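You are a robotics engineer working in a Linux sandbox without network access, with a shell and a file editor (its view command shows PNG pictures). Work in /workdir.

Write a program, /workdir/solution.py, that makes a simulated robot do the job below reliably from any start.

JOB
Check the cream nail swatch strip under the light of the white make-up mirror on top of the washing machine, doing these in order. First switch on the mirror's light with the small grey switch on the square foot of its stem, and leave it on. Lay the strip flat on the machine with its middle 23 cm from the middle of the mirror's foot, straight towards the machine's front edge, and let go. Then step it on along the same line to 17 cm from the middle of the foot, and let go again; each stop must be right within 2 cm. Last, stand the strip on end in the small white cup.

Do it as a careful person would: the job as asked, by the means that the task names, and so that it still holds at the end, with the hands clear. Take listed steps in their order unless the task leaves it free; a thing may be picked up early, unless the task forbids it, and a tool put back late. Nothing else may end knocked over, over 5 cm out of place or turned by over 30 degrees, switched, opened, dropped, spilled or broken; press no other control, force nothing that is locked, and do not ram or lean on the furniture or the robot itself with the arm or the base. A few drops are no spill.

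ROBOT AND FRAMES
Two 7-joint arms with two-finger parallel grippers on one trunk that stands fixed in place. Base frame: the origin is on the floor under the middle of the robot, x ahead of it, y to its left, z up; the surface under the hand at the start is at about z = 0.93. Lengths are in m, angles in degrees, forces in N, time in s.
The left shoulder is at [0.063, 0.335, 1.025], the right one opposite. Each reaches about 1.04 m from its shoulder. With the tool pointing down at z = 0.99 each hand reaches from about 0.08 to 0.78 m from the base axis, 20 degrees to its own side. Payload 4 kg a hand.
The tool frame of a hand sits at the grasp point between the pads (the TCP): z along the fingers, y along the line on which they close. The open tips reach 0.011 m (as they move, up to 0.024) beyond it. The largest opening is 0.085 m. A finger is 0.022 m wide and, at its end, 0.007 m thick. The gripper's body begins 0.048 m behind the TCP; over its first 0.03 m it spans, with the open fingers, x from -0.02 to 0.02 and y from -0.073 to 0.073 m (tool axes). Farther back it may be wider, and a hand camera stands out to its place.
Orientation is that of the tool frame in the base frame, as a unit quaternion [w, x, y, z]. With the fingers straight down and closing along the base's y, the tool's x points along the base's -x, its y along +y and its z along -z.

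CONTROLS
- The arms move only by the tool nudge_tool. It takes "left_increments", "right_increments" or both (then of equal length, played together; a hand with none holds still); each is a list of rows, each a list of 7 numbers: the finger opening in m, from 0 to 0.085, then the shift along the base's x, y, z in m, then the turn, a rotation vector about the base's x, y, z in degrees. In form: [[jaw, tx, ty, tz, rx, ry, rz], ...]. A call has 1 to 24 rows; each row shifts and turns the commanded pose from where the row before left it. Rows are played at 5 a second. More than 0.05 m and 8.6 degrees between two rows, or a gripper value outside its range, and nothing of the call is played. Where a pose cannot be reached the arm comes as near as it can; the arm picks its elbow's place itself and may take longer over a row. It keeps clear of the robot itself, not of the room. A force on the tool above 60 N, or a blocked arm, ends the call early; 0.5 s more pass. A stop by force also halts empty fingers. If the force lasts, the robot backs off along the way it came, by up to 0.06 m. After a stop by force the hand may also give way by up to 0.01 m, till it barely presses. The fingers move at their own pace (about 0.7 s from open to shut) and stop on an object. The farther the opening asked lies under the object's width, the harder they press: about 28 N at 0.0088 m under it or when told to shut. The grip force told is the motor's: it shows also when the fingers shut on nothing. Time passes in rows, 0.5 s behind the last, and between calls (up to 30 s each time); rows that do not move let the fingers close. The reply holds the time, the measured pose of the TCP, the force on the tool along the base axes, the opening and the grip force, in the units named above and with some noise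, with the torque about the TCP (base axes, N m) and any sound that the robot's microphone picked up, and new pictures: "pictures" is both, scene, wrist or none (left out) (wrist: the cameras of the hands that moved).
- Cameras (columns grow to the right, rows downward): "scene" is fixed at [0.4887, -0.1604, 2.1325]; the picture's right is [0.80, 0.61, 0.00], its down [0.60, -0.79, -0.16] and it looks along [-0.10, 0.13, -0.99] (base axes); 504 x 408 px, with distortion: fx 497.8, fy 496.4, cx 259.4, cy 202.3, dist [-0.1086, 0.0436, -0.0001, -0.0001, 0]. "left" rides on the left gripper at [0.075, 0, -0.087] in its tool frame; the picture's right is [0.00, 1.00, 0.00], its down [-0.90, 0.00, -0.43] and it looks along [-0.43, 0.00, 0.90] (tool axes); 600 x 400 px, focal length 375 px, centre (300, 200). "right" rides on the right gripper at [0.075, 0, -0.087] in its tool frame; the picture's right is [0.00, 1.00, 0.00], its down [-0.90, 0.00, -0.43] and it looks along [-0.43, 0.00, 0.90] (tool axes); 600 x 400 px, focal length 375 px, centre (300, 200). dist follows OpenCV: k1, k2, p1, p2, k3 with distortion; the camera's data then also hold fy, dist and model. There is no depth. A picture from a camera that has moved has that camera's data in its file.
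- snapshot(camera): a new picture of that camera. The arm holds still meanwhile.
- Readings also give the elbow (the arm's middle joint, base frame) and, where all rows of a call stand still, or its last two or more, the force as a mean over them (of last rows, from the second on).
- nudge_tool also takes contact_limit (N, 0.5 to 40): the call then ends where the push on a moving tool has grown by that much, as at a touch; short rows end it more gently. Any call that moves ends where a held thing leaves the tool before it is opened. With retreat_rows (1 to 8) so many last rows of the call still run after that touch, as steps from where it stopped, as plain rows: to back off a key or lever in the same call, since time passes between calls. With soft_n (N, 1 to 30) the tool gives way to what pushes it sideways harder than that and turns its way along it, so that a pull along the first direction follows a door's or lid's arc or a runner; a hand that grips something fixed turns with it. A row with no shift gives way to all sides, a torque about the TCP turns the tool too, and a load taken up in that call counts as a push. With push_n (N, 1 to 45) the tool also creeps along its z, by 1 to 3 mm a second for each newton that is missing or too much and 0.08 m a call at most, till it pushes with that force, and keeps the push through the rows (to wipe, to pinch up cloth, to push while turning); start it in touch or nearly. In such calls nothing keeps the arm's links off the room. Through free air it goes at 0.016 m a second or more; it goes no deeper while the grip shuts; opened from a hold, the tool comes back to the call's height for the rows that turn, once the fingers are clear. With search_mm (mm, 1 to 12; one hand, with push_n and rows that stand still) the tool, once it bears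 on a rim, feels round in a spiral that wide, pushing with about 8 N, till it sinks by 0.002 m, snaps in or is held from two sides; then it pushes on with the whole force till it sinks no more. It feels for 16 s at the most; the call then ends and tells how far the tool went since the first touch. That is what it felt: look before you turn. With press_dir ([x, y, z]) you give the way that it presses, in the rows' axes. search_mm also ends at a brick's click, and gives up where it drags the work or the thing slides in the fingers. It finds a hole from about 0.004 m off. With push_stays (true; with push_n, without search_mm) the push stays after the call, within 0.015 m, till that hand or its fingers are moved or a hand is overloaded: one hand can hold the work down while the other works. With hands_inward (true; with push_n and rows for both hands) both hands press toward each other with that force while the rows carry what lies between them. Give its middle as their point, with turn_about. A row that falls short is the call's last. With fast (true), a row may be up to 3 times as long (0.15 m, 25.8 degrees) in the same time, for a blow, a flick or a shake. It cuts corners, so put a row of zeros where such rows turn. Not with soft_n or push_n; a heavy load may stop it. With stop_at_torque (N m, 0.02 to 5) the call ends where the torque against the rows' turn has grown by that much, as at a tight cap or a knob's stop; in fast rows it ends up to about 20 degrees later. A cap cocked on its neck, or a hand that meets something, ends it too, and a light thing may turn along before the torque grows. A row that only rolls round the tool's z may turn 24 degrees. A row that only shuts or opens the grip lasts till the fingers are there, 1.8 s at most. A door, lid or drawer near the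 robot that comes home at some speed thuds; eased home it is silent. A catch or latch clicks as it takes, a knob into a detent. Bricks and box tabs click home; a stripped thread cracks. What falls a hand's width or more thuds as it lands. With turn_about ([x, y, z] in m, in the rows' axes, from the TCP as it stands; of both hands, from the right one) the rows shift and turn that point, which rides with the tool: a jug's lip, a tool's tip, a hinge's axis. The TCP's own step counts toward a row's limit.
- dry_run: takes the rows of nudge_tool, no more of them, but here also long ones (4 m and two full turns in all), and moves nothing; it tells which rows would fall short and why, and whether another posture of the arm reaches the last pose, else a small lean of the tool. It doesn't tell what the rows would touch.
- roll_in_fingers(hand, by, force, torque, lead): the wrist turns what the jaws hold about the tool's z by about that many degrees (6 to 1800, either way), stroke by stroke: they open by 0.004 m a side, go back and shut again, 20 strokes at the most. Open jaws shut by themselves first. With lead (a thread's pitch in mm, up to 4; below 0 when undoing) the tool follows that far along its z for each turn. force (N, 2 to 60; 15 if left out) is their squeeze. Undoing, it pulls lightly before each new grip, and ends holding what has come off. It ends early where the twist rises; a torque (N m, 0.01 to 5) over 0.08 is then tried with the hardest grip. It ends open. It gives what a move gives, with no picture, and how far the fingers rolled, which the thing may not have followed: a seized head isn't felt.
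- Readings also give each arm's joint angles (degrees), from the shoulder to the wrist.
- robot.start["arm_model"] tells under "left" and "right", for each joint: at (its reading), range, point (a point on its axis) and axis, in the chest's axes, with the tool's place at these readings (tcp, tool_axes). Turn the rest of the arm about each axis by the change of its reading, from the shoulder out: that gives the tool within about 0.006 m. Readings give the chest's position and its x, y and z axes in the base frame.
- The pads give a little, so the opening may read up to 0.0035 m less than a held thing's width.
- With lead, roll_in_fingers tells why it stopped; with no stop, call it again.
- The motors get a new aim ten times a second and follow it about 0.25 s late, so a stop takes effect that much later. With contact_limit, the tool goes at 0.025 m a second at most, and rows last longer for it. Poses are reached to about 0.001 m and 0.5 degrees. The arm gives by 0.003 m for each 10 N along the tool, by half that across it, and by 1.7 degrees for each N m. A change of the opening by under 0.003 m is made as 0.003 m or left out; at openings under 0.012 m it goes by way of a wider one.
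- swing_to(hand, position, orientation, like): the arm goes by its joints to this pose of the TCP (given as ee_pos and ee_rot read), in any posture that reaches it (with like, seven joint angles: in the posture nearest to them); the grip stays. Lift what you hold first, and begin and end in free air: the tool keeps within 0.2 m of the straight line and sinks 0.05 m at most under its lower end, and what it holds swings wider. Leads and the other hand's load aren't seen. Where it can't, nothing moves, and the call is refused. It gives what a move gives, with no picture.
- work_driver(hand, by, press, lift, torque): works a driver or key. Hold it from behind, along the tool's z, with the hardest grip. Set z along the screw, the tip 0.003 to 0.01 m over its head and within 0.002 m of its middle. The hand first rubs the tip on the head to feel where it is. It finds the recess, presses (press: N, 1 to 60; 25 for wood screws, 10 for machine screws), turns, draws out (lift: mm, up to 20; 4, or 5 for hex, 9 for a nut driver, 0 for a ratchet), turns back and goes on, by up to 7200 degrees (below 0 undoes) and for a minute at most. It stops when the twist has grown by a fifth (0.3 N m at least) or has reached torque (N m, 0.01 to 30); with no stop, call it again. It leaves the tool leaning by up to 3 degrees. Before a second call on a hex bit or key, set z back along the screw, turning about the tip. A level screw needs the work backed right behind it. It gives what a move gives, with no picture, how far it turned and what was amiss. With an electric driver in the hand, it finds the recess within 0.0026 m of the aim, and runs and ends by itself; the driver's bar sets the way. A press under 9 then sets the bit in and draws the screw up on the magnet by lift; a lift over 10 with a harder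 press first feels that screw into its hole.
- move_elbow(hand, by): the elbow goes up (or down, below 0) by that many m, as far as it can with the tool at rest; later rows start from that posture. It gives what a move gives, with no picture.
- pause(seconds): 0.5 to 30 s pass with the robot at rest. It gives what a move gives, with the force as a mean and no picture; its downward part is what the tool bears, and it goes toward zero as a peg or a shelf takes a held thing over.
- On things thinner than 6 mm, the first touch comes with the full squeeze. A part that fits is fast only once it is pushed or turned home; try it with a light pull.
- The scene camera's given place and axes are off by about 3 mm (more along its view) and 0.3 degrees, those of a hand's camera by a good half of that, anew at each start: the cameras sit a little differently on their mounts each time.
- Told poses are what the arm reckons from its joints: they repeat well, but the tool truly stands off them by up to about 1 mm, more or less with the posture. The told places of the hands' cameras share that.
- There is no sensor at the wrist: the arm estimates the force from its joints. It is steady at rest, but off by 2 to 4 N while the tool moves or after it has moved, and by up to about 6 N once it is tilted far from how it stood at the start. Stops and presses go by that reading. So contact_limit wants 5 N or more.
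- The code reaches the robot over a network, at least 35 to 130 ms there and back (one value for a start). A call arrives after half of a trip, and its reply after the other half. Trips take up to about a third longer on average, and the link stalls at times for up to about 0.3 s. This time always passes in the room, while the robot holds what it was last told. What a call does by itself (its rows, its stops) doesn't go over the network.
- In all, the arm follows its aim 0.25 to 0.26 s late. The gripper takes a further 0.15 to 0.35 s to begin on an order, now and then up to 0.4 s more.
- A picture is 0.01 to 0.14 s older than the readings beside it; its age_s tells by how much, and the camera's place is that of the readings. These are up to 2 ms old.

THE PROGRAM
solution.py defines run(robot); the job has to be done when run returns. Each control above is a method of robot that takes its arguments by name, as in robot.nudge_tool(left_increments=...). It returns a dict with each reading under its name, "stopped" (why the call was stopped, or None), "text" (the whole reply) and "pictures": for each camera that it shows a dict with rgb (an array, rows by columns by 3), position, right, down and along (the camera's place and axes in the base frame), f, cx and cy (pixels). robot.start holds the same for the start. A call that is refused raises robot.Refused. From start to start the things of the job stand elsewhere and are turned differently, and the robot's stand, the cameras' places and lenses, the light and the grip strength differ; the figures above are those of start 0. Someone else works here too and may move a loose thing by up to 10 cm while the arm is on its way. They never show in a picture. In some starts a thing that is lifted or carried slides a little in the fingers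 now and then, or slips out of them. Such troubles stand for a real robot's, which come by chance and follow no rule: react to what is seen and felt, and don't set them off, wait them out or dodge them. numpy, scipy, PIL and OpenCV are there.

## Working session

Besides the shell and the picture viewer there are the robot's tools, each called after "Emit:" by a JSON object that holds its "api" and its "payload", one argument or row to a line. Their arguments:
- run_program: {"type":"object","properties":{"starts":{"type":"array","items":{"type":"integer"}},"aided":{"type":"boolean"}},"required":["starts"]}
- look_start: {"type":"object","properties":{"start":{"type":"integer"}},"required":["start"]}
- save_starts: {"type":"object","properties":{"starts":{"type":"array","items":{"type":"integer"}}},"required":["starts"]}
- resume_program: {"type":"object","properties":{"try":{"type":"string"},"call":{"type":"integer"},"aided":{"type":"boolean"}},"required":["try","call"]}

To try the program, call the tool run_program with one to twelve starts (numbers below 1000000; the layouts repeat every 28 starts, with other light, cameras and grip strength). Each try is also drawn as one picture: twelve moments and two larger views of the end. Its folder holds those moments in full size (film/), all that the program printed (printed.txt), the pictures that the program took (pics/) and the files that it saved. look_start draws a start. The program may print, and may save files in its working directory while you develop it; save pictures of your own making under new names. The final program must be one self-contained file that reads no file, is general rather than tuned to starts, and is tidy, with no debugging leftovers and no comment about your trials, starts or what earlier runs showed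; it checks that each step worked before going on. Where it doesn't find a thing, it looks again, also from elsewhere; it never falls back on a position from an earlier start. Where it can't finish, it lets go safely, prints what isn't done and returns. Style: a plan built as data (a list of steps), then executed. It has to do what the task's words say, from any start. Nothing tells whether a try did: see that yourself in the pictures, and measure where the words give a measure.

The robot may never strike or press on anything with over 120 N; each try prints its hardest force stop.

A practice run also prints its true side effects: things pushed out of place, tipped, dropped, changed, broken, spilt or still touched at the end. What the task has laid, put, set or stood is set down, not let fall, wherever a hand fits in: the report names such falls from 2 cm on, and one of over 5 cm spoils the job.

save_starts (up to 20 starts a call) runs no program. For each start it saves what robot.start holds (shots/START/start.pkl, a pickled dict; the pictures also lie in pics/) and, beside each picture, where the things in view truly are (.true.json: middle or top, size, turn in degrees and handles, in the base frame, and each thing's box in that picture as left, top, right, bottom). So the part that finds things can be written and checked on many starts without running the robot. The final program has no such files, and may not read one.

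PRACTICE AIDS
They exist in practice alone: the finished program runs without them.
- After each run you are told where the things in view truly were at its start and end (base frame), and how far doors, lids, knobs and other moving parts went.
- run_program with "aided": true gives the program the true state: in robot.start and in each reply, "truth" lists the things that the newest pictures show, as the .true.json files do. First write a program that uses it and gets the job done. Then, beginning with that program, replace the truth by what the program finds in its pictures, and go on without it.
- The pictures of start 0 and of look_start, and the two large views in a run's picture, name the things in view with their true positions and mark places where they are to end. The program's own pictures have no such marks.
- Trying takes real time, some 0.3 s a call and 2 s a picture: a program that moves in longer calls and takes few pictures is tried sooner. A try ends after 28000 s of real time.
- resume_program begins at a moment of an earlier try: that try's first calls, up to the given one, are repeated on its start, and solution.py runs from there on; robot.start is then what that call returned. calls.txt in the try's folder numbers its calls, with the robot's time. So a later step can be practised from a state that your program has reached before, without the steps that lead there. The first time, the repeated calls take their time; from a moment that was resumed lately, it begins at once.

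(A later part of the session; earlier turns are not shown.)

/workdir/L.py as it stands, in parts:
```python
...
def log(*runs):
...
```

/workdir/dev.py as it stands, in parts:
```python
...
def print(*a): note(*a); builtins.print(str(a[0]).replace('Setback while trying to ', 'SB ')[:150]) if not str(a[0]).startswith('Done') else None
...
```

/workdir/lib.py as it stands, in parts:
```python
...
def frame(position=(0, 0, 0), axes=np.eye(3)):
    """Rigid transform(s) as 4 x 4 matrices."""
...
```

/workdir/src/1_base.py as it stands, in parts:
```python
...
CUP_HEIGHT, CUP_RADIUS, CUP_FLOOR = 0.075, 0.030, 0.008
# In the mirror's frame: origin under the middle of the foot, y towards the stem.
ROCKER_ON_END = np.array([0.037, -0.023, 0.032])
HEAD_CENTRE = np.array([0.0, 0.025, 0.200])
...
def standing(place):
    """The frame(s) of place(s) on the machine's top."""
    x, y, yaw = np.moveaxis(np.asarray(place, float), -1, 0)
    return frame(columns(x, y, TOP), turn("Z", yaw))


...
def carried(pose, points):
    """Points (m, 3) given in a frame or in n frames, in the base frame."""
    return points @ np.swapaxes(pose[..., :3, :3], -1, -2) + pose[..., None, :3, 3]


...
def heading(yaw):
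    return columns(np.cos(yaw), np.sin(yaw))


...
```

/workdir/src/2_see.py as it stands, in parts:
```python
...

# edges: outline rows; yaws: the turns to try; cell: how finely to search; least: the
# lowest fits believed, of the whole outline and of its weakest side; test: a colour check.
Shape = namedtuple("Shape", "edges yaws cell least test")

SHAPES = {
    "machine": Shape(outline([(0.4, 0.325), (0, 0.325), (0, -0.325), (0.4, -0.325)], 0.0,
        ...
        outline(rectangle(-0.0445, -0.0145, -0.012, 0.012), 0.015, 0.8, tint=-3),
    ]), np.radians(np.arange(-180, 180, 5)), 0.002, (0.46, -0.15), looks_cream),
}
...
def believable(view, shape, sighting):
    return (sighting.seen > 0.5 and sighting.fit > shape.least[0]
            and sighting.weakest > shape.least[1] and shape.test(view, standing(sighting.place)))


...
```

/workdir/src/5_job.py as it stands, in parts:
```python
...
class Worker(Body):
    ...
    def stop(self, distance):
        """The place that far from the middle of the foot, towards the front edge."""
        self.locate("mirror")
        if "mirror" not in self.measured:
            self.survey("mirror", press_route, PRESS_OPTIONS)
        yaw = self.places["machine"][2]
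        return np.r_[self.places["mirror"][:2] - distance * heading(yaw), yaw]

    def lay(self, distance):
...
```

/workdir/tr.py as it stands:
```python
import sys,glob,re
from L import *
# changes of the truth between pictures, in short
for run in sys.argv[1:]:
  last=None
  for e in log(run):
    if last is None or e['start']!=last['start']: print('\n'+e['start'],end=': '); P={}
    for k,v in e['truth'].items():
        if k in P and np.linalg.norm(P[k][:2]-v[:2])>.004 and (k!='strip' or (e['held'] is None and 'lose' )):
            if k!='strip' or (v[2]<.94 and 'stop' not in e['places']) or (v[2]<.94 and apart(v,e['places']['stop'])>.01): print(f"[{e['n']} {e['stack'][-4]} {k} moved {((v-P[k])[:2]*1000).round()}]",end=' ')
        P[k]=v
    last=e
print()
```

```bash
cd /workdir && sed -i "s/re.sub(r'\\\\\[\[^e\]\*\\\\\] ','',l.split('s ',1)\[1\],1)/re.sub(r'\\\\[[^e]*\\\\] ','',l.split('s ',1)[1],count=1)/" brief.py && grep -n "count=1" brief.py | head -2; python - <<'E'
import re
def sub(f,a,b):
    s=open(f).read(); assert s.count(a)==1,(f,a,s.count(a)); open(f,'w').write(s.replace(a,b))
sub('src/2_see.py','''# edges: outline rows; yaws: the turns to try; cell: how finely to search; least: the
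# lowest fits believed, of the whole outline and of its weakest side; test: a colour check.
Shape = namedtuple("Shape", "edges yaws cell least test")
''','''# edges: outline rows; yaws: the turns to try; cell: how finely to search; least: the
# lowest fits believed, of the whole outline and of its weakest side; test: a colour
# check; sure: the fit from which on that check isn't needed.
Shape = namedtuple("Shape", "edges yaws cell least test sure", defaults=(1.0,))
''')
sub('src/2_see.py','(0.46, -0.15), looks_cream),','(0.46, -0.15), looks_cream, 0.68),')
sub('src/2_see.py','''    return (sighting.seen > 0.5 and sighting.fit > shape.least[0]
            and sighting.weakest > shape.least[1] and shape.test(view, standing(sighting.place)))
''','''    place, fit, weakest, seen = sighting
    return (seen > 0.5 and fit > shape.least[0] and weakest > shape.least[1]
            and (fit > shape.sure or shape.test(view, standing(place))))
''')
sub('src/1_base.py','''# In the mirror's frame: origin under the middle of the foot, y towards the stem.
''','''# In the mirror's frame: origin under the foot, y towards the stem.
FOOT_MIDDLE = np.array([0.0, -0.004, 0.0])
''')
sub('src/5_job.py','''        yaw = self.places["machine"][2]
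        return np.r_[self.places["mirror"][:2] - distance * heading(yaw), yaw]
''','''        foot = carried(standing(self.places["mirror"]), FOOT_MIDDLE[None])[0, :2]
        yaw = self.places["machine"][2]
        return np.r_[foot - distance * heading(yaw), yaw]
''')
E
./mk.sh; cat e4.py e5.py
```

```text
10:        elif l.startswith('-> inspect'): out.append(f"{n}:"+re.sub(r'\[[^e]*\] ','',l.split('s ',1)[1],count=1).replace('  ',' '))
1090 lib.py
from L import *
import sys,json
from multiprocessing import Pool
def shot_entries(s):
    st=pickle.load(open(f'shots/{s}/start.pkl','rb')); T={}
    for c in ['scene','left','right']:
        for t in json.load(open(f'shots/{s}/pics/000_{c}.true.json'))['things']: T[t['name']]=t
    tr={'mirror':np.array(T['mirror light switch']['pivot'][:2])-[.037,-.033]}
    for k,n in (('strip','nail swatch'),('cup','rinsing cup'),('pot','gel polish pot')):
        if n in T: tr[k]=np.array(T[n]['centre'])
    out=[]
    for c,p in st['pictures'].items():
        p=dict(p); p['rgb']=cv2.imencode('.png',p['rgb'])[1]
        out.append(dict(id=f'S{s}{c[0]}',camera=c,picture=p,truth=tr,T=T,readings={k:v for k,v in st.items() if k not in('pictures','arm_model')},held=None,stack=['look'],places={},start=s))
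    return out
def machine_of(e):
    if 'machine' in e['places']: return e['places']['machine']
    return np.r_[np.array(e['T']['washer top']['top'][:2])-[.323,0],0]
def masked(e,name):
    v=view(e); M=machine_of(e)
    for pts in HULLS['machine']:
        if e['camera']=='scene': v.hide_hull(carried(standing(M),pts))
    if name not in('mirror','machine') and 'mirror' in e['truth']:
        for pts in HULLS['mirror']: v.hide_hull(carried(standing(np.r_[e['truth']['mirror'],0]),pts))
    return v
def work(a):
    e,name=a; sh=SHAPES[name]; rows=[]
    if name not in e['truth']: return rows
    v=masked(e,name); M=machine_of(e); t=e['truth'][name]
    B=np.repeat(M[:2],2)+(0,.65,-.44,.34)
    C=likely_places(v,sh,B)
    if 'inspect' in e['stack']: C+=likely_places(v,sh,square(t,.13))
    here=settle(v,sh,np.r_[t[:2],np.radians(e['T']['nail swatch']['yaw']-90) if name=='strip' else 0])
    for s in [settle(v,sh,p) for p in C]:
        near=min([apart(s.place,e['truth'][o]) for o in('cup','pot') if o!=name and o in e['truth']],default=1)
        rows.append(dict(id=e['id'],name=name,cam=e['camera'][0]=='s',d=apart(s.place,t),fit=s.fit,w=s.weakest,seen=s.seen,test=bool(sh.test(v,standing(s.place))),place=s.place,err=s.place[:2]-t[:2],near=near,tseen=here.seen,lying=e['truth'].get('strip',[0,0,0])[2]<.94))
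    return rows
def entries(runs):
    E=[e for s in range(40) for e in shot_entries(s)]; last={}
    for e in log(*runs):
        if e['camera']=='scene':
            key=str({k:v.round(2).tolist() for k,v in e['truth'].items()})+str(np.round(e['readings']['left_ee_pos'],1))+str(np.round(e['readings']['right_ee_pos'],1))
            if last.get(e['start'])==key: continue
            last[e['start']]=key
        E.append(e)
    return E
if __name__=='__main__':
    name=sys.argv[1]; E=entries(sys.argv[2:])
    with Pool(2) as p: R=p.map(work,[(e,name) for e in E],4)
    pickle.dump(R,open(f'cand_{name}.pkl','wb')); print(len(R))
import pickle,sys,numpy as np
from lib import SHAPES
np.set_printoptions(precision=2,suppress=True,linewidth=220)
name=sys.argv[1]; R=pickle.load(open(f'cand_{name}.pkl','rb')); far={'strip':.075,'mirror':.02,'cup':.02,'pot':.02}[name]
for cam in (True,False):
    T=[];F=[];miss=[]
    for rows in R:
        rows=[r for r in rows if r['cam']==cam and r['seen']>.5 and r['near']>.03]
        if not rows: continue
        lying=rows[0]['lying']
        ok=[r for r in rows if r['d']<(.02 if cam else .012)]
        if lying or name in('mirror','pot') or (name=='cup'):
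            if ok: T.append(max(ok,key=lambda r:r['fit']))
            elif rows[0]['tseen']>.6: miss.append((rows[0]['id'],round(rows[0]['tseen'],2)))
        F+=[r for r in rows if r['d']>far and (lying or name!='strip' or r['d']>.1)]
    print('scene' if cam else 'hand',len(T),'missed',miss)
    print(' true pct fit/w',np.percentile([[r['fit'],r['w']] for r in T],[0,2,10,50],axis=0).T.round(2).tolist(),'test fails',[r['id'] for r in T if not r['test']])
    f=lambda r:f"{r['id']} {r['fit']:.2f}/{r['w']:.2f} s{r['seen']:.1f} {int(r['test'])}"
    print(' lowest true:','; '.join(f(r) for r in sorted(T,key=lambda r:r['fit']+r['w']/2)[:10]))
    seen=set(); top=[]
    for r in sorted(F,key=lambda r:-r['fit']-r['w']/2):
        if r['id'] not in seen: seen.add(r['id']); top.append(r)
    print(' top false:','; '.join(f(r) for r in top[:10]))
    print(' top false passing test:','; '.join(f(r) for r in sorted([r for r in F if r['test']],key=lambda r:-r['fit']-r['w']/2)[:8]))
    print(' err mean/sd',np.mean([r['err'] for r in T],0)*1000,np.std([r['err'] for r in T],0)*1000)
```

Emit:
{"api": "run_program", "payload": {
  "starts": [30,31,34,35,36,37,38,39],
  "aided": true
}}

```text
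start 30: the program ran to its end; ended at 251 s after 108 calls; force stops 0; side effects: none; picture: runs/009_start30/film.png
truly, at the start (base frame, m): mirror light switch middle [0.716, 0.011, 0.958], turned to -0.0 degrees (shut 0.0, open 24.0); nail swatch middle [0.587, -0.238, 0.937], turned 90.0 degrees; washer top top [0.625, -0.075, 0.93], turned -90.0 degrees; rinsing cup middle [0.341, 0.082, 0.968], turned -164.0 degrees; make-up mirror head middle [0.679, 0.07, 1.13], turned to 0.0 degrees (shut 0.0, open 60.0); washer soap drawer middle [0.377, 0.141, 0.85], slid to 0.0 (shut 0.0, open 0.2); washer program dial middle [0.286, -0.07, 0.856], turned to -0.0 degrees (shut 0.0, open 315.0); gel polish pot middle [0.532, -0.36, 0.939], turned 0.0 degrees; washer power button middle [0.294, -0.255, 0.84], slid to -0.0 (shut 0.0, open 0.002); make-up mirror lid middle [0.649, 0.008, 0.956], turned to -0.0 degrees (shut 0.0, open 92.0); make-up mirror middle [0.679, 0.044, 1.03], turned 0.0 degrees; washer start button middle [0.294, -0.36, 0.84], slid to -0.0 (shut 0.0, open 0.002)
truly, at the end (base frame, m): mirror light switch middle [0.716, 0.013, 0.958], turned to 24.0 degrees (shut 0.0, open 24.0); nail swatch middle [0.337, 0.081, 0.989], turned 170.0 degrees; washer top top [0.625, -0.075, 0.93], turned -90.0 degrees; rinsing cup middle [0.341, 0.082, 0.968], turned -164.0 degrees; gel polish pot middle [0.532, -0.36, 0.939], turned 0.0 degrees; lint screen middle [0.45, -0.59, 0.954], turned 0.0 degrees; dryer water tank middle [0.368, -0.532, 0.848], slid to 0.0 (shut 0.0, open 0.2); washer soap drawer middle [0.377, 0.141, 0.85], slid to 0.0 (shut 0.0, open 0.2); dryer program dial middle [0.286, -0.745, 0.856], turned to -0.0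 degrees (shut 0.0, open 315.0)
truly, parts that move: mirror light switch turns from 0 (shut) to 24 (open) degrees: -0 at the start, -0 to 24 on the way, 24 at the end; make-up mirror head turns from 0 (shut) to 60 (open) degrees: 0 at the start, 0 to 0 on the way, 0 at the end; washer soap drawer slides from 0 (shut) to 200 (open) mm: 0 at the start, 0 to 0 on the way, 0 at the end; washer program dial turns from 0 (shut) to 315 (open) degrees: -0 at the start, -0 to -0 on the way, -0 at the end; washer power button slides from 0 (shut) to 2 (open) mm: -0 at the start, -0 to -0 on the way, -0 at the end; make-up mirror lid turns from 0 (shut) to 92 (open) degrees: -0 at the start, -0 to -0 on the way, -0 at the end; washer start button slides from 0 (shut) to 2 (open) mm: -0 at the start, -0 to -0 on the way, -0 at the end; dryer water tank slides from 0 (shut) to 200 (open) mm: 0 at the start, 0 to 0 on the way, 0 at the end
SB lay the strip 23 cm from the mirror's foot: the strip slipped out of the fingers

start 31: the program ran to its end; ended at 167 s after 81 calls; force stops 0; side effects: none; picture: runs/009_start31/film.png
truly, at the start (base frame, m): mirror light switch middle [0.94, -0.098, 0.958], turned to -0.0 degrees (shut 0.0, open 24.0); nail swatch middle [0.549, -0.33, 0.937], turned 90.0 degrees; washer top top [0.725, -0.025, 0.93], turned -90.0 degrees; rinsing cup middle [0.453, 0.216, 0.968], turned -112.0 degrees; washer power button middle [0.394, -0.205, 0.84], slid to -0.0 (shut 0.0, open 0.002); washer soap drawer middle [0.477, 0.191, 0.85], slid to 0.0 (shut 0.0, open 0.2); washer program dial middle [0.386, -0.02, 0.856], turned to -0.0 degrees (shut 0.0, open 315.0); washer start button middle [0.394, -0.31, 0.84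], slid to -0.0 (shut 0.0, open 0.002); gel polish pot middle [0.67, -0.208, 0.939], turned 0.0 degrees
truly, at the end (base frame, m): mirror light switch middle [0.94, -0.096, 0.958], turned to 24.0 degrees (shut 0.0, open 24.0); nail swatch middle [0.453, 0.219, 0.989], turned -10.0 degrees; washer top top [0.725, -0.025, 0.93], turned -90.0 degrees; rinsing cup middle [0.453, 0.216, 0.968], turned -112.0 degrees; lint screen middle [0.55, -0.54, 0.954], turned 0.0 degrees; washer start button middle [0.394, -0.31, 0.84], slid to -0.0 (shut 0.0, open 0.002); dryer water tank middle [0.468, -0.482, 0.848], slid to 0.0 (shut 0.0, open 0.2); washer power button middle [0.394, -0.205, 0.84], slid to -0.0 (shut 0.0, open 0.002); washer soap drawer middle [0.477, 0.191, 0.85], slid to 0.0 (shut 0.0, open 0.2); dryer program dial middle [0.386, -0.695, 0.856], turned to -0.0 degrees (shut 0.0, open 315.0); water heater dial middle [0.535, 0.748, 0.96], turned to 90.0 degrees (shut 0.0, open 180.0)
truly, parts that move: mirror light switch turns from 0 (shut) to 24 (open) degrees: -0 at the start, -0 to 24 on the way, 24 at the end; washer power button slides from 0 (shut) to 2 (open) mm: -0 at the start, -0 to -0 on the way, -0 at the end; washer soap drawer slides from 0 (shut) to 200 (open) mm: 0 at the start, 0 to 0 on the way, 0 at the end; washer program dial turns from 0 (shut) to 315 (open) degrees: -0 at the start, -0 to -0 on the way, -0 at the end; washer start button slides from 0 (shut) to 2 (open) mm: -0 at the start, -0 to -0 on the way, -0 at the end; water heater dial turns from 0 (shut) to 180 (open) degrees: 90 at the start, 90 to 90 on the way, 90 at the end; dryer water tank slides from 0 (shut) to 200 (open) mm: 0 at the start, 0 to 0 on the way, 0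 at the end; make-up mirror lid turns from 0 (shut) to 92 (open) degrees: -0 at the start, -0 to -0 on the way, -0 at the end

start 34: the program ran to its end; ended at 148 s after 71 calls; force stops 0; side effects: none; picture: runs/009_start34/film.png
truly, at the start (base frame, m): mirror light switch middle [0.682, -0.107, 0.958], turned to -0.0 degrees (shut 0.0, open 24.0); nail swatch middle [0.408, -0.264, 0.937], turned 90.0 degrees; washer top top [0.675, -0.025, 0.93], turned -90.0 degrees; rinsing cup middle [0.448, 0.135, 0.968], turned 113.0 degrees; make-up mirror head middle [0.645, -0.048, 1.13], turned to 0.0 degrees (shut 0.0, open 60.0); washer power button middle [0.344, -0.205, 0.84], slid to -0.0 (shut 0.0, open 0.002); washer start button middle [0.344, -0.31, 0.84], slid to -0.0 (shut 0.0, open 0.002); washer program dial middle [0.336, -0.02, 0.856], turned to -0.0 degrees (shut 0.0, open 315.0); make-up mirror lid middle [0.615, -0.11, 0.956], turned to -0.0 degrees (shut 0.0, open 92.0); washer soap drawer middle [0.427, 0.191, 0.85], slid to 0.0 (shut 0.0, open 0.2); make-up mirror middle [0.645, -0.074, 1.03], turned 0.0 degrees
truly, at the end (base frame, m): mirror light switch middle [0.682, -0.105, 0.958], turned to 24.0 degrees (shut 0.0, open 24.0); nail swatch middle [0.448, 0.135, 0.989], turned -9.0 degrees; washer top top [0.675, -0.025, 0.93], turned -90.0 degrees; rinsing cup middle [0.448, 0.135, 0.968], turned 113.0 degrees; lint screen middle [0.5, -0.54, 0.954], turned 0.0 degrees; dryer water tank middle [0.418, -0.482, 0.848], slid to 0.0 (shut 0.0, open 0.2); washer power button middle [0.344, -0.205, 0.84], slid to -0.0 (shut 0.0, open 0.002); washer soap drawer middle [0.427, 0.191, 0.85], slid to 0.0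 (shut 0.0, open 0.2); dryer program dial middle [0.336, -0.695, 0.856], turned to -0.0 degrees (shut 0.0, open 315.0); gel polish pot middle [0.687, -0.31, 0.939], turned 0.0 degrees
truly, parts that move: mirror light switch turns from 0 (shut) to 24 (open) degrees: -0 at the start, -0 to 24 on the way, 24 at the end; make-up mirror head turns from 0 (shut) to 60 (open) degrees: 0 at the start, 0 to 0 on the way, 0 at the end; washer power button slides from 0 (shut) to 2 (open) mm: -0 at the start, -0 to -0 on the way, -0 at the end; washer start button slides from 0 (shut) to 2 (open) mm: -0 at the start, -0 to -0 on the way, -0 at the end; washer program dial turns from 0 (shut) to 315 (open) degrees: -0 at the start, -0 to -0 on the way, -0 at the end; make-up mirror lid turns from 0 (shut) to 92 (open) degrees: -0 at the start, -0 to -0 on the way, -0 at the end; washer soap drawer slides from 0 (shut) to 200 (open) mm: 0 at the start, 0 to 0 on the way, 0 at the end; dryer water tank slides from 0 (shut) to 200 (open) mm: 0 at the start, 0 to 0 on the way, 0 at the end

start 35: the program ran to its end; ended at 208 s after 95 calls; force stops 0; side effects: none; picture: runs/009_start35/film.png
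truly, at the start (base frame, m): mirror light switch middle [0.909, 0.003, 0.958], turned to -0.0 degrees (shut 0.0, open 24.0); nail swatch middle [0.479, -0.243, 0.937], turned 90.0 degrees; washer top top [0.675, 0.025, 0.93], turned -90.0 degrees; rinsing cup middle [0.489, 0.308, 0.968], turned -94.0 degrees; washer power button middle [0.344, -0.155, 0.84], slid to -0.0 (shut 0.0, open 0.002); washer soap drawer middle [0.427, 0.241, 0.85], slid to 0.0 (shut 0.0, open 0.2); washer program dial middle [0.336, 0.03, 0.856], turned to -0.0 degrees (shut 0.0, open 315.0); washer start button middle [0.344, -0.26, 0.84], slid to -0.0 (shut 0.0, open 0.002); gel polish pot middle [0.671, -0.26, 0.939], turned 0.0 degrees
truly, at the end (base frame, m): mirror light switch middle [0.908, 0.003, 0.958], turned to 24.0 degrees (shut 0.0, open 24.0); nail swatch middle [0.488, 0.31, 0.989], turned -30.0 degrees; washer top top [0.675, 0.025, 0.93], turned -90.0 degrees; rinsing cup middle [0.489, 0.308, 0.968], turned -94.0 degrees; lint screen middle [0.5, -0.49, 0.954], turned 0.0 degrees; dryer water tank middle [0.418, -0.432, 0.848], slid to 0.0 (shut 0.0, open 0.2); lint ball middle [0.47, -0.65, 0.935], turned 150.0 degrees; washer soap drawer middle [0.427, 0.241, 0.85], slid to 0.0 (shut 0.0, open 0.2); dryer program dial middle [0.336, -0.645, 0.856], turned to -0.0 degrees (shut 0.0, open 315.0); gel polish pot middle [0.671, -0.26, 0.939], turned 0.0 degrees
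truly, parts that move: mirror light switch turns from 0 (shut) to 24 (open) degrees: -0 at the start, -0 to 24 on the way, 24 at the end; washer power button slides from 0 (shut) to 2 (open) mm: -0 at the start, -0 to -0 on the way, -0 at the end; washer soap drawer slides from 0 (shut) to 200 (open) mm: 0 at the start, 0 to 0 on the way, 0 at the end; washer program dial turns from 0 (shut) to 315 (open) degrees: -0 at the start, -0 to -0 on the way, -0 at the end; washer start button slides from 0 (shut) to 2 (open) mm: -0 at the start, -0 to -0 on the way, -0 at the end; dryer water tank slides from 0 (shut) to 200 (open) mm: 0 at the start, 0 to 0 on the way, 0 at the end; dryer program dial turns from 0 (shut) to 315 (open) degrees: -0 at the start, -0 to -0 on the way, -0 at the end; make-up mirror lid turns from 0 (shut) to 92 (open) degrees: -0 at the start, -0 to -0 on the way, -0 at the end

start 36: the program ran to its end; ended at 151 s after 73 calls; force stops 0; side effects: none; picture: runs/009_start36/film.png
truly, at the start (base frame, m): mirror light switch middle [0.919, -0.045, 0.958], turned to -0.0 degrees (shut 0.0, open 24.0); nail swatch middle [0.439, 0.079, 0.937], turned 90.0 degrees; washer top top [0.675, 0.025, 0.93], turned -90.0 degrees; rinsing cup middle [0.584, 0.1, 0.968], turned 178.0 degrees; washer power button middle [0.344, -0.155, 0.84], slid to -0.0 (shut 0.0, open 0.002); washer program dial middle [0.336, 0.03, 0.856], turned to -0.0 degrees (shut 0.0, open 315.0); washer soap drawer middle [0.427, 0.241, 0.85], slid to 0.0 (shut 0.0, open 0.2); washer start button middle [0.344, -0.26, 0.84], slid to -0.0 (shut 0.0, open 0.002); gel polish pot middle [0.663, -0.26, 0.939], turned 0.0 degrees
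truly, at the end (base frame, m): mirror light switch middle [0.919, -0.043, 0.958], turned to 24.0 degrees (shut 0.0, open 24.0); nail swatch middle [0.587, 0.101, 0.989], turned -71.0 degrees; washer top top [0.675, 0.025, 0.93], turned -90.0 degrees; rinsing cup middle [0.584, 0.1, 0.968], turned 178.0 degrees; lint screen middle [0.5, -0.49, 0.954], turned 0.0 degrees; dryer water tank middle [0.418, -0.432, 0.848], slid to 0.0 (shut 0.0, open 0.2); lint ball middle [0.47, -0.65, 0.935], turned 150.0 degrees; washer soap drawer middle [0.427, 0.241, 0.85], slid to 0.0 (shut 0.0, open 0.2); dryer program dial middle [0.336, -0.645, 0.856], turned to -0.0 degrees (shut 0.0, open 315.0); lint ball middle [0.57, -0.68, 0.935], turned 100.0 degrees; gel polish pot middle [0.663, -0.26, 0.939], turned 0.0 degrees
truly, parts that move: mirror light switch turns from 0 (shut) to 24 (open) degrees: -0 at the start, -0 to 24 on the way, 24 at the end; washer power button slides from 0 (shut) to 2 (open) mm: -0 at the start, -0 to -0 on the way, -0 at the end; washer program dial turns from 0 (shut) to 315 (open) degrees: -0 at the start, -0 to -0 on the way, -0 at the end; washer soap drawer slides from 0 (shut) to 200 (open) mm: 0 at the start, 0 to 0 on the way, 0 at the end; washer start button slides from 0 (shut) to 2 (open) mm: -0 at the start, -0 to -0 on the way, -0 at the end; dryer water tank slides from 0 (shut) to 200 (open) mm: 0 at the start, 0 to 0 on the way, 0 at the end; dryer program dial turns from 0 (shut) to 315 (open) degrees: -0 at the start, -0 to -0 on the way, -0 at the end; make-up mirror lid turns from 0 (shut) to 92 (open) degrees: -0 at the start, -0 to -0 on the way, -0 at the end

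start 37: the program ran to its end; ended at 161 s after 71 calls; force stops 0; side effects: none; picture: runs/009_start37/film.png
truly, at the start (base frame, m): mirror light switch middle [0.777, -0.159, 0.958], turned to -0.0 degrees (shut 0.0, open 24.0); nail swatch middle [0.516, -0.217, 0.937], turned 90.0 degrees; washer top top [0.625, -0.025, 0.93], turned -90.0 degrees; rinsing cup middle [0.534, 0.099, 0.968], turned 66.0 degrees; gel polish pot middle [0.607, -0.31, 0.939], turned 0.0 degrees; washer program dial middle [0.286, -0.02, 0.856], turned to -0.0 degrees (shut 0.0, open 315.0); washer start button middle [0.294, -0.31, 0.84], slid to -0.0 (shut 0.0, open 0.002); washer power button middle [0.294, -0.205, 0.84], slid to -0.0 (shut 0.0, open 0.002); washer soap drawer middle [0.377, 0.191, 0.85], slid to 0.0 (shut 0.0, open 0.2); lint screen middle [0.45, -0.54, 0.954], turned 0.0 degrees; make-up mirror head middle [0.74, -0.1, 1.13], turned to 0.0 degrees (shut 0.0, open 60.0); dryer water tank middle [0.368, -0.482, 0.848], slid to 0.0 (shut 0.0, open 0.2); make-up mirror lid middle [0.71, -0.162, 0.956], turned to -0.0 degrees (shut 0.0, open 92.0)
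truly, at the end (base frame, m): mirror light switch middle [0.777, -0.157, 0.958], turned to 24.0 degrees (shut 0.0, open 24.0); nail swatch middle [0.536, 0.103, 0.989], turned -171.0 degrees; washer top top [0.625, -0.025, 0.93], turned -90.0 degrees; rinsing cup middle [0.534, 0.099, 0.968], turned 66.0 degrees; lint screen middle [0.45, -0.54, 0.954], turned 0.0 degrees; dryer water tank middle [0.368, -0.482, 0.848], slid to 0.0 (shut 0.0, open 0.2); gel polish pot middle [0.607, -0.31, 0.939], turned 0.0 degrees; washer soap drawer middle [0.377, 0.191, 0.85], slid to 0.0 (shut 0.0, open 0.2); dryer program dial middle [0.286, -0.695, 0.856], turned to -0.0 degrees (shut 0.0, open 315.0)
truly, parts that move: mirror light switch turns from 0 (shut) to 24 (open) degrees: -0 at the start, -0 to 24 on the way, 24 at the end; washer program dial turns from 0 (shut) to 315 (open) degrees: -0 at the start, -0 to -0 on the way, -0 at the end; washer start button slides from 0 (shut) to 2 (open) mm: -0 at the start, -0 to -0 on the way, -0 at the end; washer power button slides from 0 (shut) to 2 (open) mm: -0 at the start, -0 to -0 on the way, -0 at the end; washer soap drawer slides from 0 (shut) to 200 (open) mm: 0 at the start, 0 to 0 on the way, 0 at the end; make-up mirror head turns from 0 (shut) to 60 (open) degrees: 0 at the start, 0 to 0 on the way, 0 at the end; dryer water tank slides from 0 (shut) to 200 (open) mm: 0 at the start, 0 to 0 on the way, 0 at the end; make-up mirror lid turns from 0 (shut) to 92 (open) degrees: -0 at the start, -0 to -0 on the way, -0 at the end

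start 38: the program ran to its end; ended at 160 s after 73 calls; force stops 0; side effects: none; picture: runs/009_start38/film.png
truly, at the start (base frame, m): mirror light switch middle [0.891, -0.113, 0.958], turned to -0.0 degrees (shut 0.0, open 24.0); nail swatch middle [0.526, -0.194, 0.937], turned 90.0 degrees; washer top top [0.725, -0.025, 0.93], turned -90.0 degrees; rinsing cup middle [0.779, 0.148, 0.968], turned 166.0 degrees; washer power button middle [0.394, -0.205, 0.84], slid to -0.0 (shut 0.0, open 0.002); washer program dial middle [0.386, -0.02, 0.856], turned to -0.0 degrees (shut 0.0, open 315.0); washer soap drawer middle [0.477, 0.191, 0.85], slid to 0.0 (shut 0.0, open 0.2); washer start button middle [0.394, -0.31, 0.84], slid to -0.0 (shut 0.0, open 0.002)
truly, at the end (base frame, m): mirror light switch middle [0.891, -0.111, 0.958], turned to 24.0 degrees (shut 0.0, open 24.0); nail swatch middle [0.777, 0.147, 0.989], turned -131.0 degrees; washer top top [0.725, -0.025, 0.93], turned -90.0 degrees; rinsing cup middle [0.779, 0.148, 0.968], turned 166.0 degrees; lint screen middle [0.55, -0.54, 0.954], turned 0.0 degrees; washer start button middle [0.394, -0.31, 0.84], slid to -0.0 (shut 0.0, open 0.002); dryer water tank middle [0.468, -0.482, 0.848], slid to 0.0 (shut 0.0, open 0.2); washer power button middle [0.394, -0.205, 0.84], slid to -0.0 (shut 0.0, open 0.002); lint ball middle [0.52, -0.7, 0.935], turned 150.0 degrees; washer soap drawer middle [0.477, 0.191, 0.85], slid to 0.0 (shut 0.0, open 0.2); dryer program dial middle [0.386, -0.695, 0.856], turned to -0.0 degrees (shut 0.0, open 315.0); lint ball middle [0.49, -0.74, 0.935], turned 0.0 degrees; water heater dial middle [0.535, 0.748, 0.96], turned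 to 90.0 degrees (shut 0.0, open 180.0)
truly, parts that move: mirror light switch turns from 0 (shut) to 24 (open) degrees: -0 at the start, -0 to 24 on the way, 24 at the end; washer power button slides from 0 (shut) to 2 (open) mm: -0 at the start, -0 to -0 on the way, -0 at the end; washer program dial turns from 0 (shut) to 315 (open) degrees: -0 at the start, -0 to -0 on the way, -0 at the end; washer soap drawer slides from 0 (shut) to 200 (open) mm: 0 at the start, 0 to 0 on the way, 0 at the end; washer start button slides from 0 (shut) to 2 (open) mm: -0 at the start, -0 to -0 on the way, -0 at the end; water heater dial turns from 0 (shut) to 180 (open) degrees: 90 at the start, 90 to 90 on the way, 90 at the end; dryer water tank slides from 0 (shut) to 200 (open) mm: 0 at the start, 0 to 0 on the way, 0 at the end; dryer program dial turns from 0 (shut) to 315 (open) degrees: -0 at the start, -0 to -0 on the way, -0 at the end

start 39: the program ran to its end; ended at 195 s after 93 calls; force stops 0; side effects: none; picture: runs/009_start39/film.png
truly, at the start (base frame, m): mirror light switch middle [0.775, 0.012, 0.958], turned to -0.0 degrees (shut 0.0, open 24.0); nail swatch middle [0.418, -0.206, 0.937], turned 90.0 degrees; washer top top [0.675, -0.025, 0.93], turned -90.0 degrees; rinsing cup middle [0.652, 0.167, 0.968], turned -67.0 degrees; washer power button middle [0.344, -0.205, 0.84], slid to -0.0 (shut 0.0, open 0.002); washer soap drawer middle [0.427, 0.191, 0.85], slid to 0.0 (shut 0.0, open 0.2); washer program dial middle [0.336, -0.02, 0.856], turned to -0.0 degrees (shut 0.0, open 315.0); washer start button middle [0.344, -0.31, 0.84], slid to -0.0 (shut 0.0, open 0.002); make-up mirror head middle [0.738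, 0.071, 1.13], turned to 0.0 degrees (shut 0.0, open 60.0)
truly, at the end (base frame, m): mirror light switch middle [0.775, 0.013, 0.958], turned to 24.0 degrees (shut 0.0, open 24.0); nail swatch middle [0.655, 0.162, 0.989], turned -130.0 degrees; washer top top [0.675, -0.025, 0.93], turned -90.0 degrees; rinsing cup middle [0.652, 0.167, 0.968], turned -67.0 degrees; lint screen middle [0.5, -0.54, 0.954], turned 0.0 degrees; dryer water tank middle [0.418, -0.482, 0.848], slid to 0.0 (shut 0.0, open 0.2); washer soap drawer middle [0.427, 0.191, 0.85], slid to 0.0 (shut 0.0, open 0.2); dryer program dial middle [0.336, -0.695, 0.856], turned to -0.0 degrees (shut 0.0, open 315.0); gel polish pot middle [0.699, -0.31, 0.939], turned 0.0 degrees
truly, parts that move: mirror light switch turns from 0 (shut) to 24 (open) degrees: -0 at the start, -0 to 24 on the way, 24 at the end; washer power button slides from 0 (shut) to 2 (open) mm: -0 at the start, -0 to -0 on the way, -0 at the end; washer soap drawer slides from 0 (shut) to 200 (open) mm: 0 at the start, 0 to 0 on the way, 0 at the end; washer program dial turns from 0 (shut) to 315 (open) degrees: -0 at the start, -0 to -0 on the way, -0 at the end; washer start button slides from 0 (shut) to 2 (open) mm: -0 at the start, -0 to -0 on the way, -0 at the end; make-up mirror head turns from 0 (shut) to 60 (open) degrees: 0 at the start, 0 to 0 on the way, 0 at the end; dryer water tank slides from 0 (shut) to 200 (open) mm: 0 at the start, 0 to 0 on the way, 0 at the end; make-up mirror lid turns from 0 (shut) to 92 (open) degrees: -0 at the start, -0 to -0 on the way, -0 at the end
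```

```bash
cd /workdir && export OMP_NUM_THREADS=1 && python tr.py 9; python brief.py 9; python e3.py all 9; cat > hd.py <<'E'
from L import *
import sys
# how the strip truly sits in the hand, against what is supposed
for e in log(*sys.argv[1:]):
    if e['held'] is None or 'strip' not in e['truth'] or e['camera']=='scene': continue
    h=e['camera']; r=e['readings']; w,x,y,z=r[h+'_ee_rot']; P=frame(r[h+'_ee_pos'],Rotation.from_quat([x,y,z,w]).as_matrix())@e['held']
    c=carried(P,np.array([[0,0,.007]]))[0]; d=P[:3,:3].T@(e['truth']['strip']-c)
    print(e['id'],(d*1000).round(1),'tilt',e['T']['nail swatch']['tilt'],round(np.degrees(np.arccos(P[2,2]))),end=' | ')
E
python hd.py 8 9
```

```text
30: [29 g strip moved [-137.  295.]] 
31: [19 shift_strip strip moved [69. 63.]] 
34: 
35: 
36: 
37: 
38: 
39: [29 shift_strip strip moved [ 14. -86.]] 
== runs/009_start30
3:Cright,1.0472,0.8727 5:mirror 0.7 e[-2.4 2.9] lit False 13:mirror 0.0 e[-1.5 3.8] lit True DONE
 14:Cright,0.,0.,-0.02,0.,0. 16:strip -0.2 e[0.5 2.5] 24:STOP stopped in row 9 (right hand): the held thing left the tool; the commanded pose is now the 24:low 0.0135 24:FROM THE MIRROR'S FOOT: THE STRIP SLIPPED OUT OF THE FINGERS 29:Cleft,0.,0.,-0.02,0.,0. 31:strip 0.9 e[-1.3 -0.2] 44:strip -0.6 e[-2.5 0.1] DONE
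 46:Cright,3.1416,0.,0.035,0.,3.1416 52:strip -0.8 e[-2.5 -0.8] 65:strip -0.5 e[-2.1 -1.4] DONE
 67:CNone 67:Cleft,0.,0.6981,-0.039,0.,-1.7453,-3.1416,-0.06 67:Cleft,0.,0.7854,0.02,0.,0. 72:strip -0.4 e[-2.3 -0.4] 85:strip 28.8 e[-2.5 -1.3] 85:Cleft,0.,0.6981,-0.039,0.,-1.7453,-3.1416,0.06 87:strip 28.8 e[-2.9 -1.6] 94:Cleft,-1.7453,-3.1416,0.06 97:cup 0.0 e[-1.5 -2.5] 101:low 0.007 104:incup True 108:incup True DONE
== runs/009_start31
3:Cright,0.7854,1.0472 5:mirror -0.2 e[ 1.3 -0.9] lit False 13:mirror -0.2 e[ 0.9 -1.3] lit True DONE
 14:Cright,0.,0.2618,0.,0.,0. 16:strip 0.0 e[-1. -1.5] 19:LEFT('strip' 21:Cright,0.,0.2618,0.,0.,0. 24:strip -0.4 e[-2.4 -1.8] 24:Cright,0.,0.2618,0.,0.,0. 26:strip -0.2 e[-1.3 -1.2] 39:strip 0.0 e[-1.1 -1.7] DONE
 41:Cright,0.,0.7854,0.,0.,0. 43:strip -0.5 e[-2.6 -2.1] 56:strip -0.4 e[-2.1 -2.2] DONE
 58:Cright,0.,0.8378,-0.039,0.,1.3963,3.1416,-0.06 58:Cright,0.,0.8378,-0.039,0.,1.3963,3.1416,-0.06 60:strip -0.4 e[-2.2 -2. ] 67:Cright,1.3963,3.1416,-0.06 70:cup 0.0 e[-0.3 -0.2] 74:low 0.0051 77:incup True 81:incup True DONE
== runs/009_start34
3:Cright,1.0472,0.8727 5:mirror -0.5 e[-1.5 0.3] lit False 13:mirror 0.2 e[-3.6 1.1] lit True DONE
 14:Cright,0.,0.2618,0.,0.,0. 16:strip 0.0 e[-1.8 1. ] 29:strip -0.1 e[-1.7 1.3] DONE
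 31:Cright,0.,0.5236,-0.02,0.,0. 33:strip 0.0 e[-1.8 1.8] 46:strip -1.2 e[-1.7 0.7] DONE
 48:Cright,0.,0.6981,-0.039,0.,1.3963,3.1416,0.06 48:Cright,0.,0.6981,-0.039,0.,1.3963,3.1416,0.06 50:strip -0.9 e[-2.2 1. ] 57:Cright,1.3963,3.1416,0.06 60:cup 0.0 e[ 1.1 -1.7] 67:incup True 71:incup True DONE
== runs/009_start35
3:Cright,0.7854,1.0472 5:mirror -0.6 e[ 2.6 -1.7] lit False 13:mirror -0.7 e[ 3.2 -0.8] lit False 13:Cright,0.7854,1.0472 15:mirror -0.5 e[ 3. -1.] lit False 23:mirror -1.1 e[1.8 0. ] lit True DONE
 24:Cright,0.,0.2618,0.,0.,0. 26:strip -0.2 e[-0.5 -1.4] 39:strip -0.4 e[-0.7 -1.2] 40:LEFT('mirror' 49:Cright,0.7854,1.0472 52:mirror -0.9 e[1.6 0. ] lit True DONE
 53:Cleft,0.,0.7854,0.,0.,0. 57:strip -0.4 e[-3.6 0.5] 70:strip -0.6 e[-3. -0.4] DONE
 72:Cleft,0.,0.8378,-0.039,0.,1.0472,3.1416,-0.06 72:Cleft,0.,0.8378,-0.039,0.,1.0472,3.1416,-0.06 74:strip -0.6 e[-2.9 0.2] 81:Cleft,1.0472,3.1416,-0.06 84:cup 0.0 e[-1.4 1. ] 88:low 0.0052 91:incup True 95:incup True DONE
== runs/009_start36
3:Cright,0.7854,1.0472 5:mirror -0.5 e[ 1. -0.1] lit False 13:mirror -0.1 e[0.6 1.3] lit True DONE
 14:Cleft,0.,0.2618,0.,0.,0. 18:strip 0.0 e[-1.7 -1.7] 31:strip -0.2 e[-1.6 -1. ] DONE
 33:Cleft,0.,0.7854,0.02,0.,0. 35:strip -0.2 e[-2.4 -1. ] 48:strip -1.2 e[-2.6 -1.5] DONE
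 50:Cleft,0.,0.8378,-0.039,0.,0.3491,3.1416,-0.06 50:Cleft,0.,0.8378,-0.039,0.,0.3491,3.1416,-0.06 52:strip -0.9 e[-3.7 -1.5] 59:Cleft,0.3491,3.1416,-0.06 62:cup 0.0 e[0.2 1.3] 69:incup True 73:incup True DONE
== runs/009_start37
3:Cright,1.0472,0.8727 5:mirror 0.0 e[4.1 1.7] lit False 13:mirror 0.2 e[3.9 1.8] lit True DONE
 14:Cright,0.,0.2618,0.,0.,0. 16:strip 0.0 e[ 0.4 -0.2] 29:strip -0.6 e[ 0.4 -0.7] DONE
 31:Cleft,0.,0.7854,0.,0.,0. 35:strip -0.8 e[ 0.4 -0.1] 43:low 0.0027 48:strip -0.4 e[0.4 0.2] DONE
 50:Cleft,0.,0.8378,-0.039,0.,-1.3963,-3.1416,0.06 50:Cleft,0.,0.8378,-0.039,0.,-1.3963,-3.1416,0.06 52:strip -0.4 e[0.4 0.2] 59:Cleft,-1.3963,-3.1416,0.06 62:cup 0.0 e[0.8 3.6] 66:low 0.0031 69:incup True 71:incup True DONE
== runs/009_start38
3:Cright,1.0472,0.8727 5:mirror -0.1 e[ 0.2 -1.4] lit False 9:low 0.0091 13:mirror 0.3 e[ 0.1 -0.5] lit True DONE
 14:Cleft,0.,0.5236,0.,0.,0. 18:strip 0.0 e[0.1 0.3] 31:strip 0.0 e[-0.5 -0.2] DONE
 33:Cleft,0.,0.7854,0.,0.,0. 35:strip 0.0 e[-1.2 -0.5] 48:strip 0.0 e[-0.7 -0. ] DONE
 50:Cleft,0.,0.8378,-0.039,0.,-0.6981,-3.1416,-0.06 50:Cleft,0.,0.8378,-0.039,0.,-0.6981,-3.1416,-0.06 52:strip 0.0 e[-0.4 -0.3] 59:Cleft,-0.6981,-3.1416,-0.06 62:cup 0.0 e[-2.3 1.3] 69:incup True 73:incup True DONE
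== runs/009_start39
3:Cright,1.0472,0.8727 5:mirror -0.1 e[-0.8 0.1] lit False 9:low 0.0131 13:mirror -0.2 e[-0.4 0.4] lit False 13:Cright,1.0472,0.8727 15:mirror 0.0 e[-0.4 0.2] lit False 23:mirror 0.8 e[-1.3 -0.2] lit True DONE
 24:Cright,0.,0.2618,0.,0.,0. 26:strip -0.2 e[-2.5 0.1] 29:LEFT('strip' 31:Cright,0.,0.2618,0.,0.,0. 34:strip 2.1 e[-2. -0.6] 34:Cright,0.,0.2618,0.,0.,0. 36:strip 2.1 e[-2.  0.5] 49:strip 0.0 e[-2.7 0.6] DONE
 51:Cleft,0.,0.7854,0.,0.,0. 55:strip 0.2 e[-1.7 0.1] 68:strip 0.0 e[-1.3 -0.3] DONE
 70:Cleft,0.,0.8378,-0.039,0.,-0.6981,-3.1416,-0.06 70:Cleft,0.,0.8378,-0.039,0.,-0.6981,-3.1416,-0.06 72:strip -0.2 e[-1.7 -0.6] 79:Cleft,-0.6981,-3.1416,-0.06 82:cup 0.0 e[ 0.8 -0.4] 86:low 0.0078 89:incup True 93:incup True DONE
mirror 21 fit, weakest, seen, err, false
 [[0.59 0.36 0.91 0.44 0.  ]
 [0.6  0.38 0.91 0.5  0.  ]
 [0.64 0.51 0.92 1.62 0.  ]
 [0.73 0.68 0.95 4.23 0.  ]
 [0.74 0.72 0.95 4.41 0.  ]]
strip 47 fit, weakest, seen, err, false
 [[0.72 0.6  0.88 0.34 0.  ]
 [0.76 0.64 1.   0.44 0.  ]
 [0.83 0.77 1.   2.11 0.48]
 [0.86 0.83 1.   3.33 0.57]
 [0.87 0.84 1.   3.95 0.59]]
cup 8 fit, weakest, seen, err, false
 [[0.85 0.78 0.75 0.2  0.  ]
 [0.85 0.79 0.84 0.44 0.  ]
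 [0.88 0.82 1.   1.84 0.  ]
 [0.9  0.86 1.   3.38 0.  ]
 [0.9  0.87 1.   3.67 0.  ]]
8/0:73 [ 2.  -0.9  0.1] tilt 72 72 | 8/0:75 [ 1.1 -1.1  0.5] tilt 90 90 | 8/13:72 [ 0.6 -0.  -1.7] tilt 90 90 | 8/13:74 [ 0.5 -0.2 -1.6] tilt 90 90 | 8/21:107 [ 2.  -0.5 -3.3] tilt 76 72 | 8/21:109 [ 1.4 -0.3 -2.7] tilt 94 90 | 8/5:74 [0.9 0.  0.7] tilt 90 90 | 8/5:76 [ 0.6 -0.8  0.3] tilt 90 90 | 9/30:97 [ 3.9  0.5 -0.5] tilt 82 82 | 9/30:99 [4.3 1.  0.7] tilt 90 90 | 9/31:70 [ 2.6  0.  -2.1] tilt 90 90 | 9/31:72 [ 2.4 -0.2 -1.8] tilt 90 90 | 9/34:60 [ 1.3 -1.2 -1.4] tilt 82 82 | 9/34:62 [ 1.6 -0.3 -1.6] tilt 90 90 | 9/35:84 [ 1.6  1.5 -1.3] tilt 90 90 | 9/35:86 [ 1.9  1.3 -1.3] tilt 90 90 | 9/36:62 [ 2.9  0.2 -2. ] tilt 90 90 | 9/36:64 [ 2.8  0.4 -1.8] tilt 90 90 | 9/37:62 [ 0.4  0.9 -1.8] tilt 90 90 | 9/37:64 [ 0.1  1.3 -1.6] tilt 90 90 | 9/38:62 [ 1.8  0.5 -0.3] tilt 90 90 | 9/38:64 [ 1.6  0.5 -0.5] tilt 90 90 | 9/39:82 [ 3.  -0.4 -3.1] tilt 94 90 | 9/39:84 [ 2.1  0.  -3.5] tilt 94 90 | 
```

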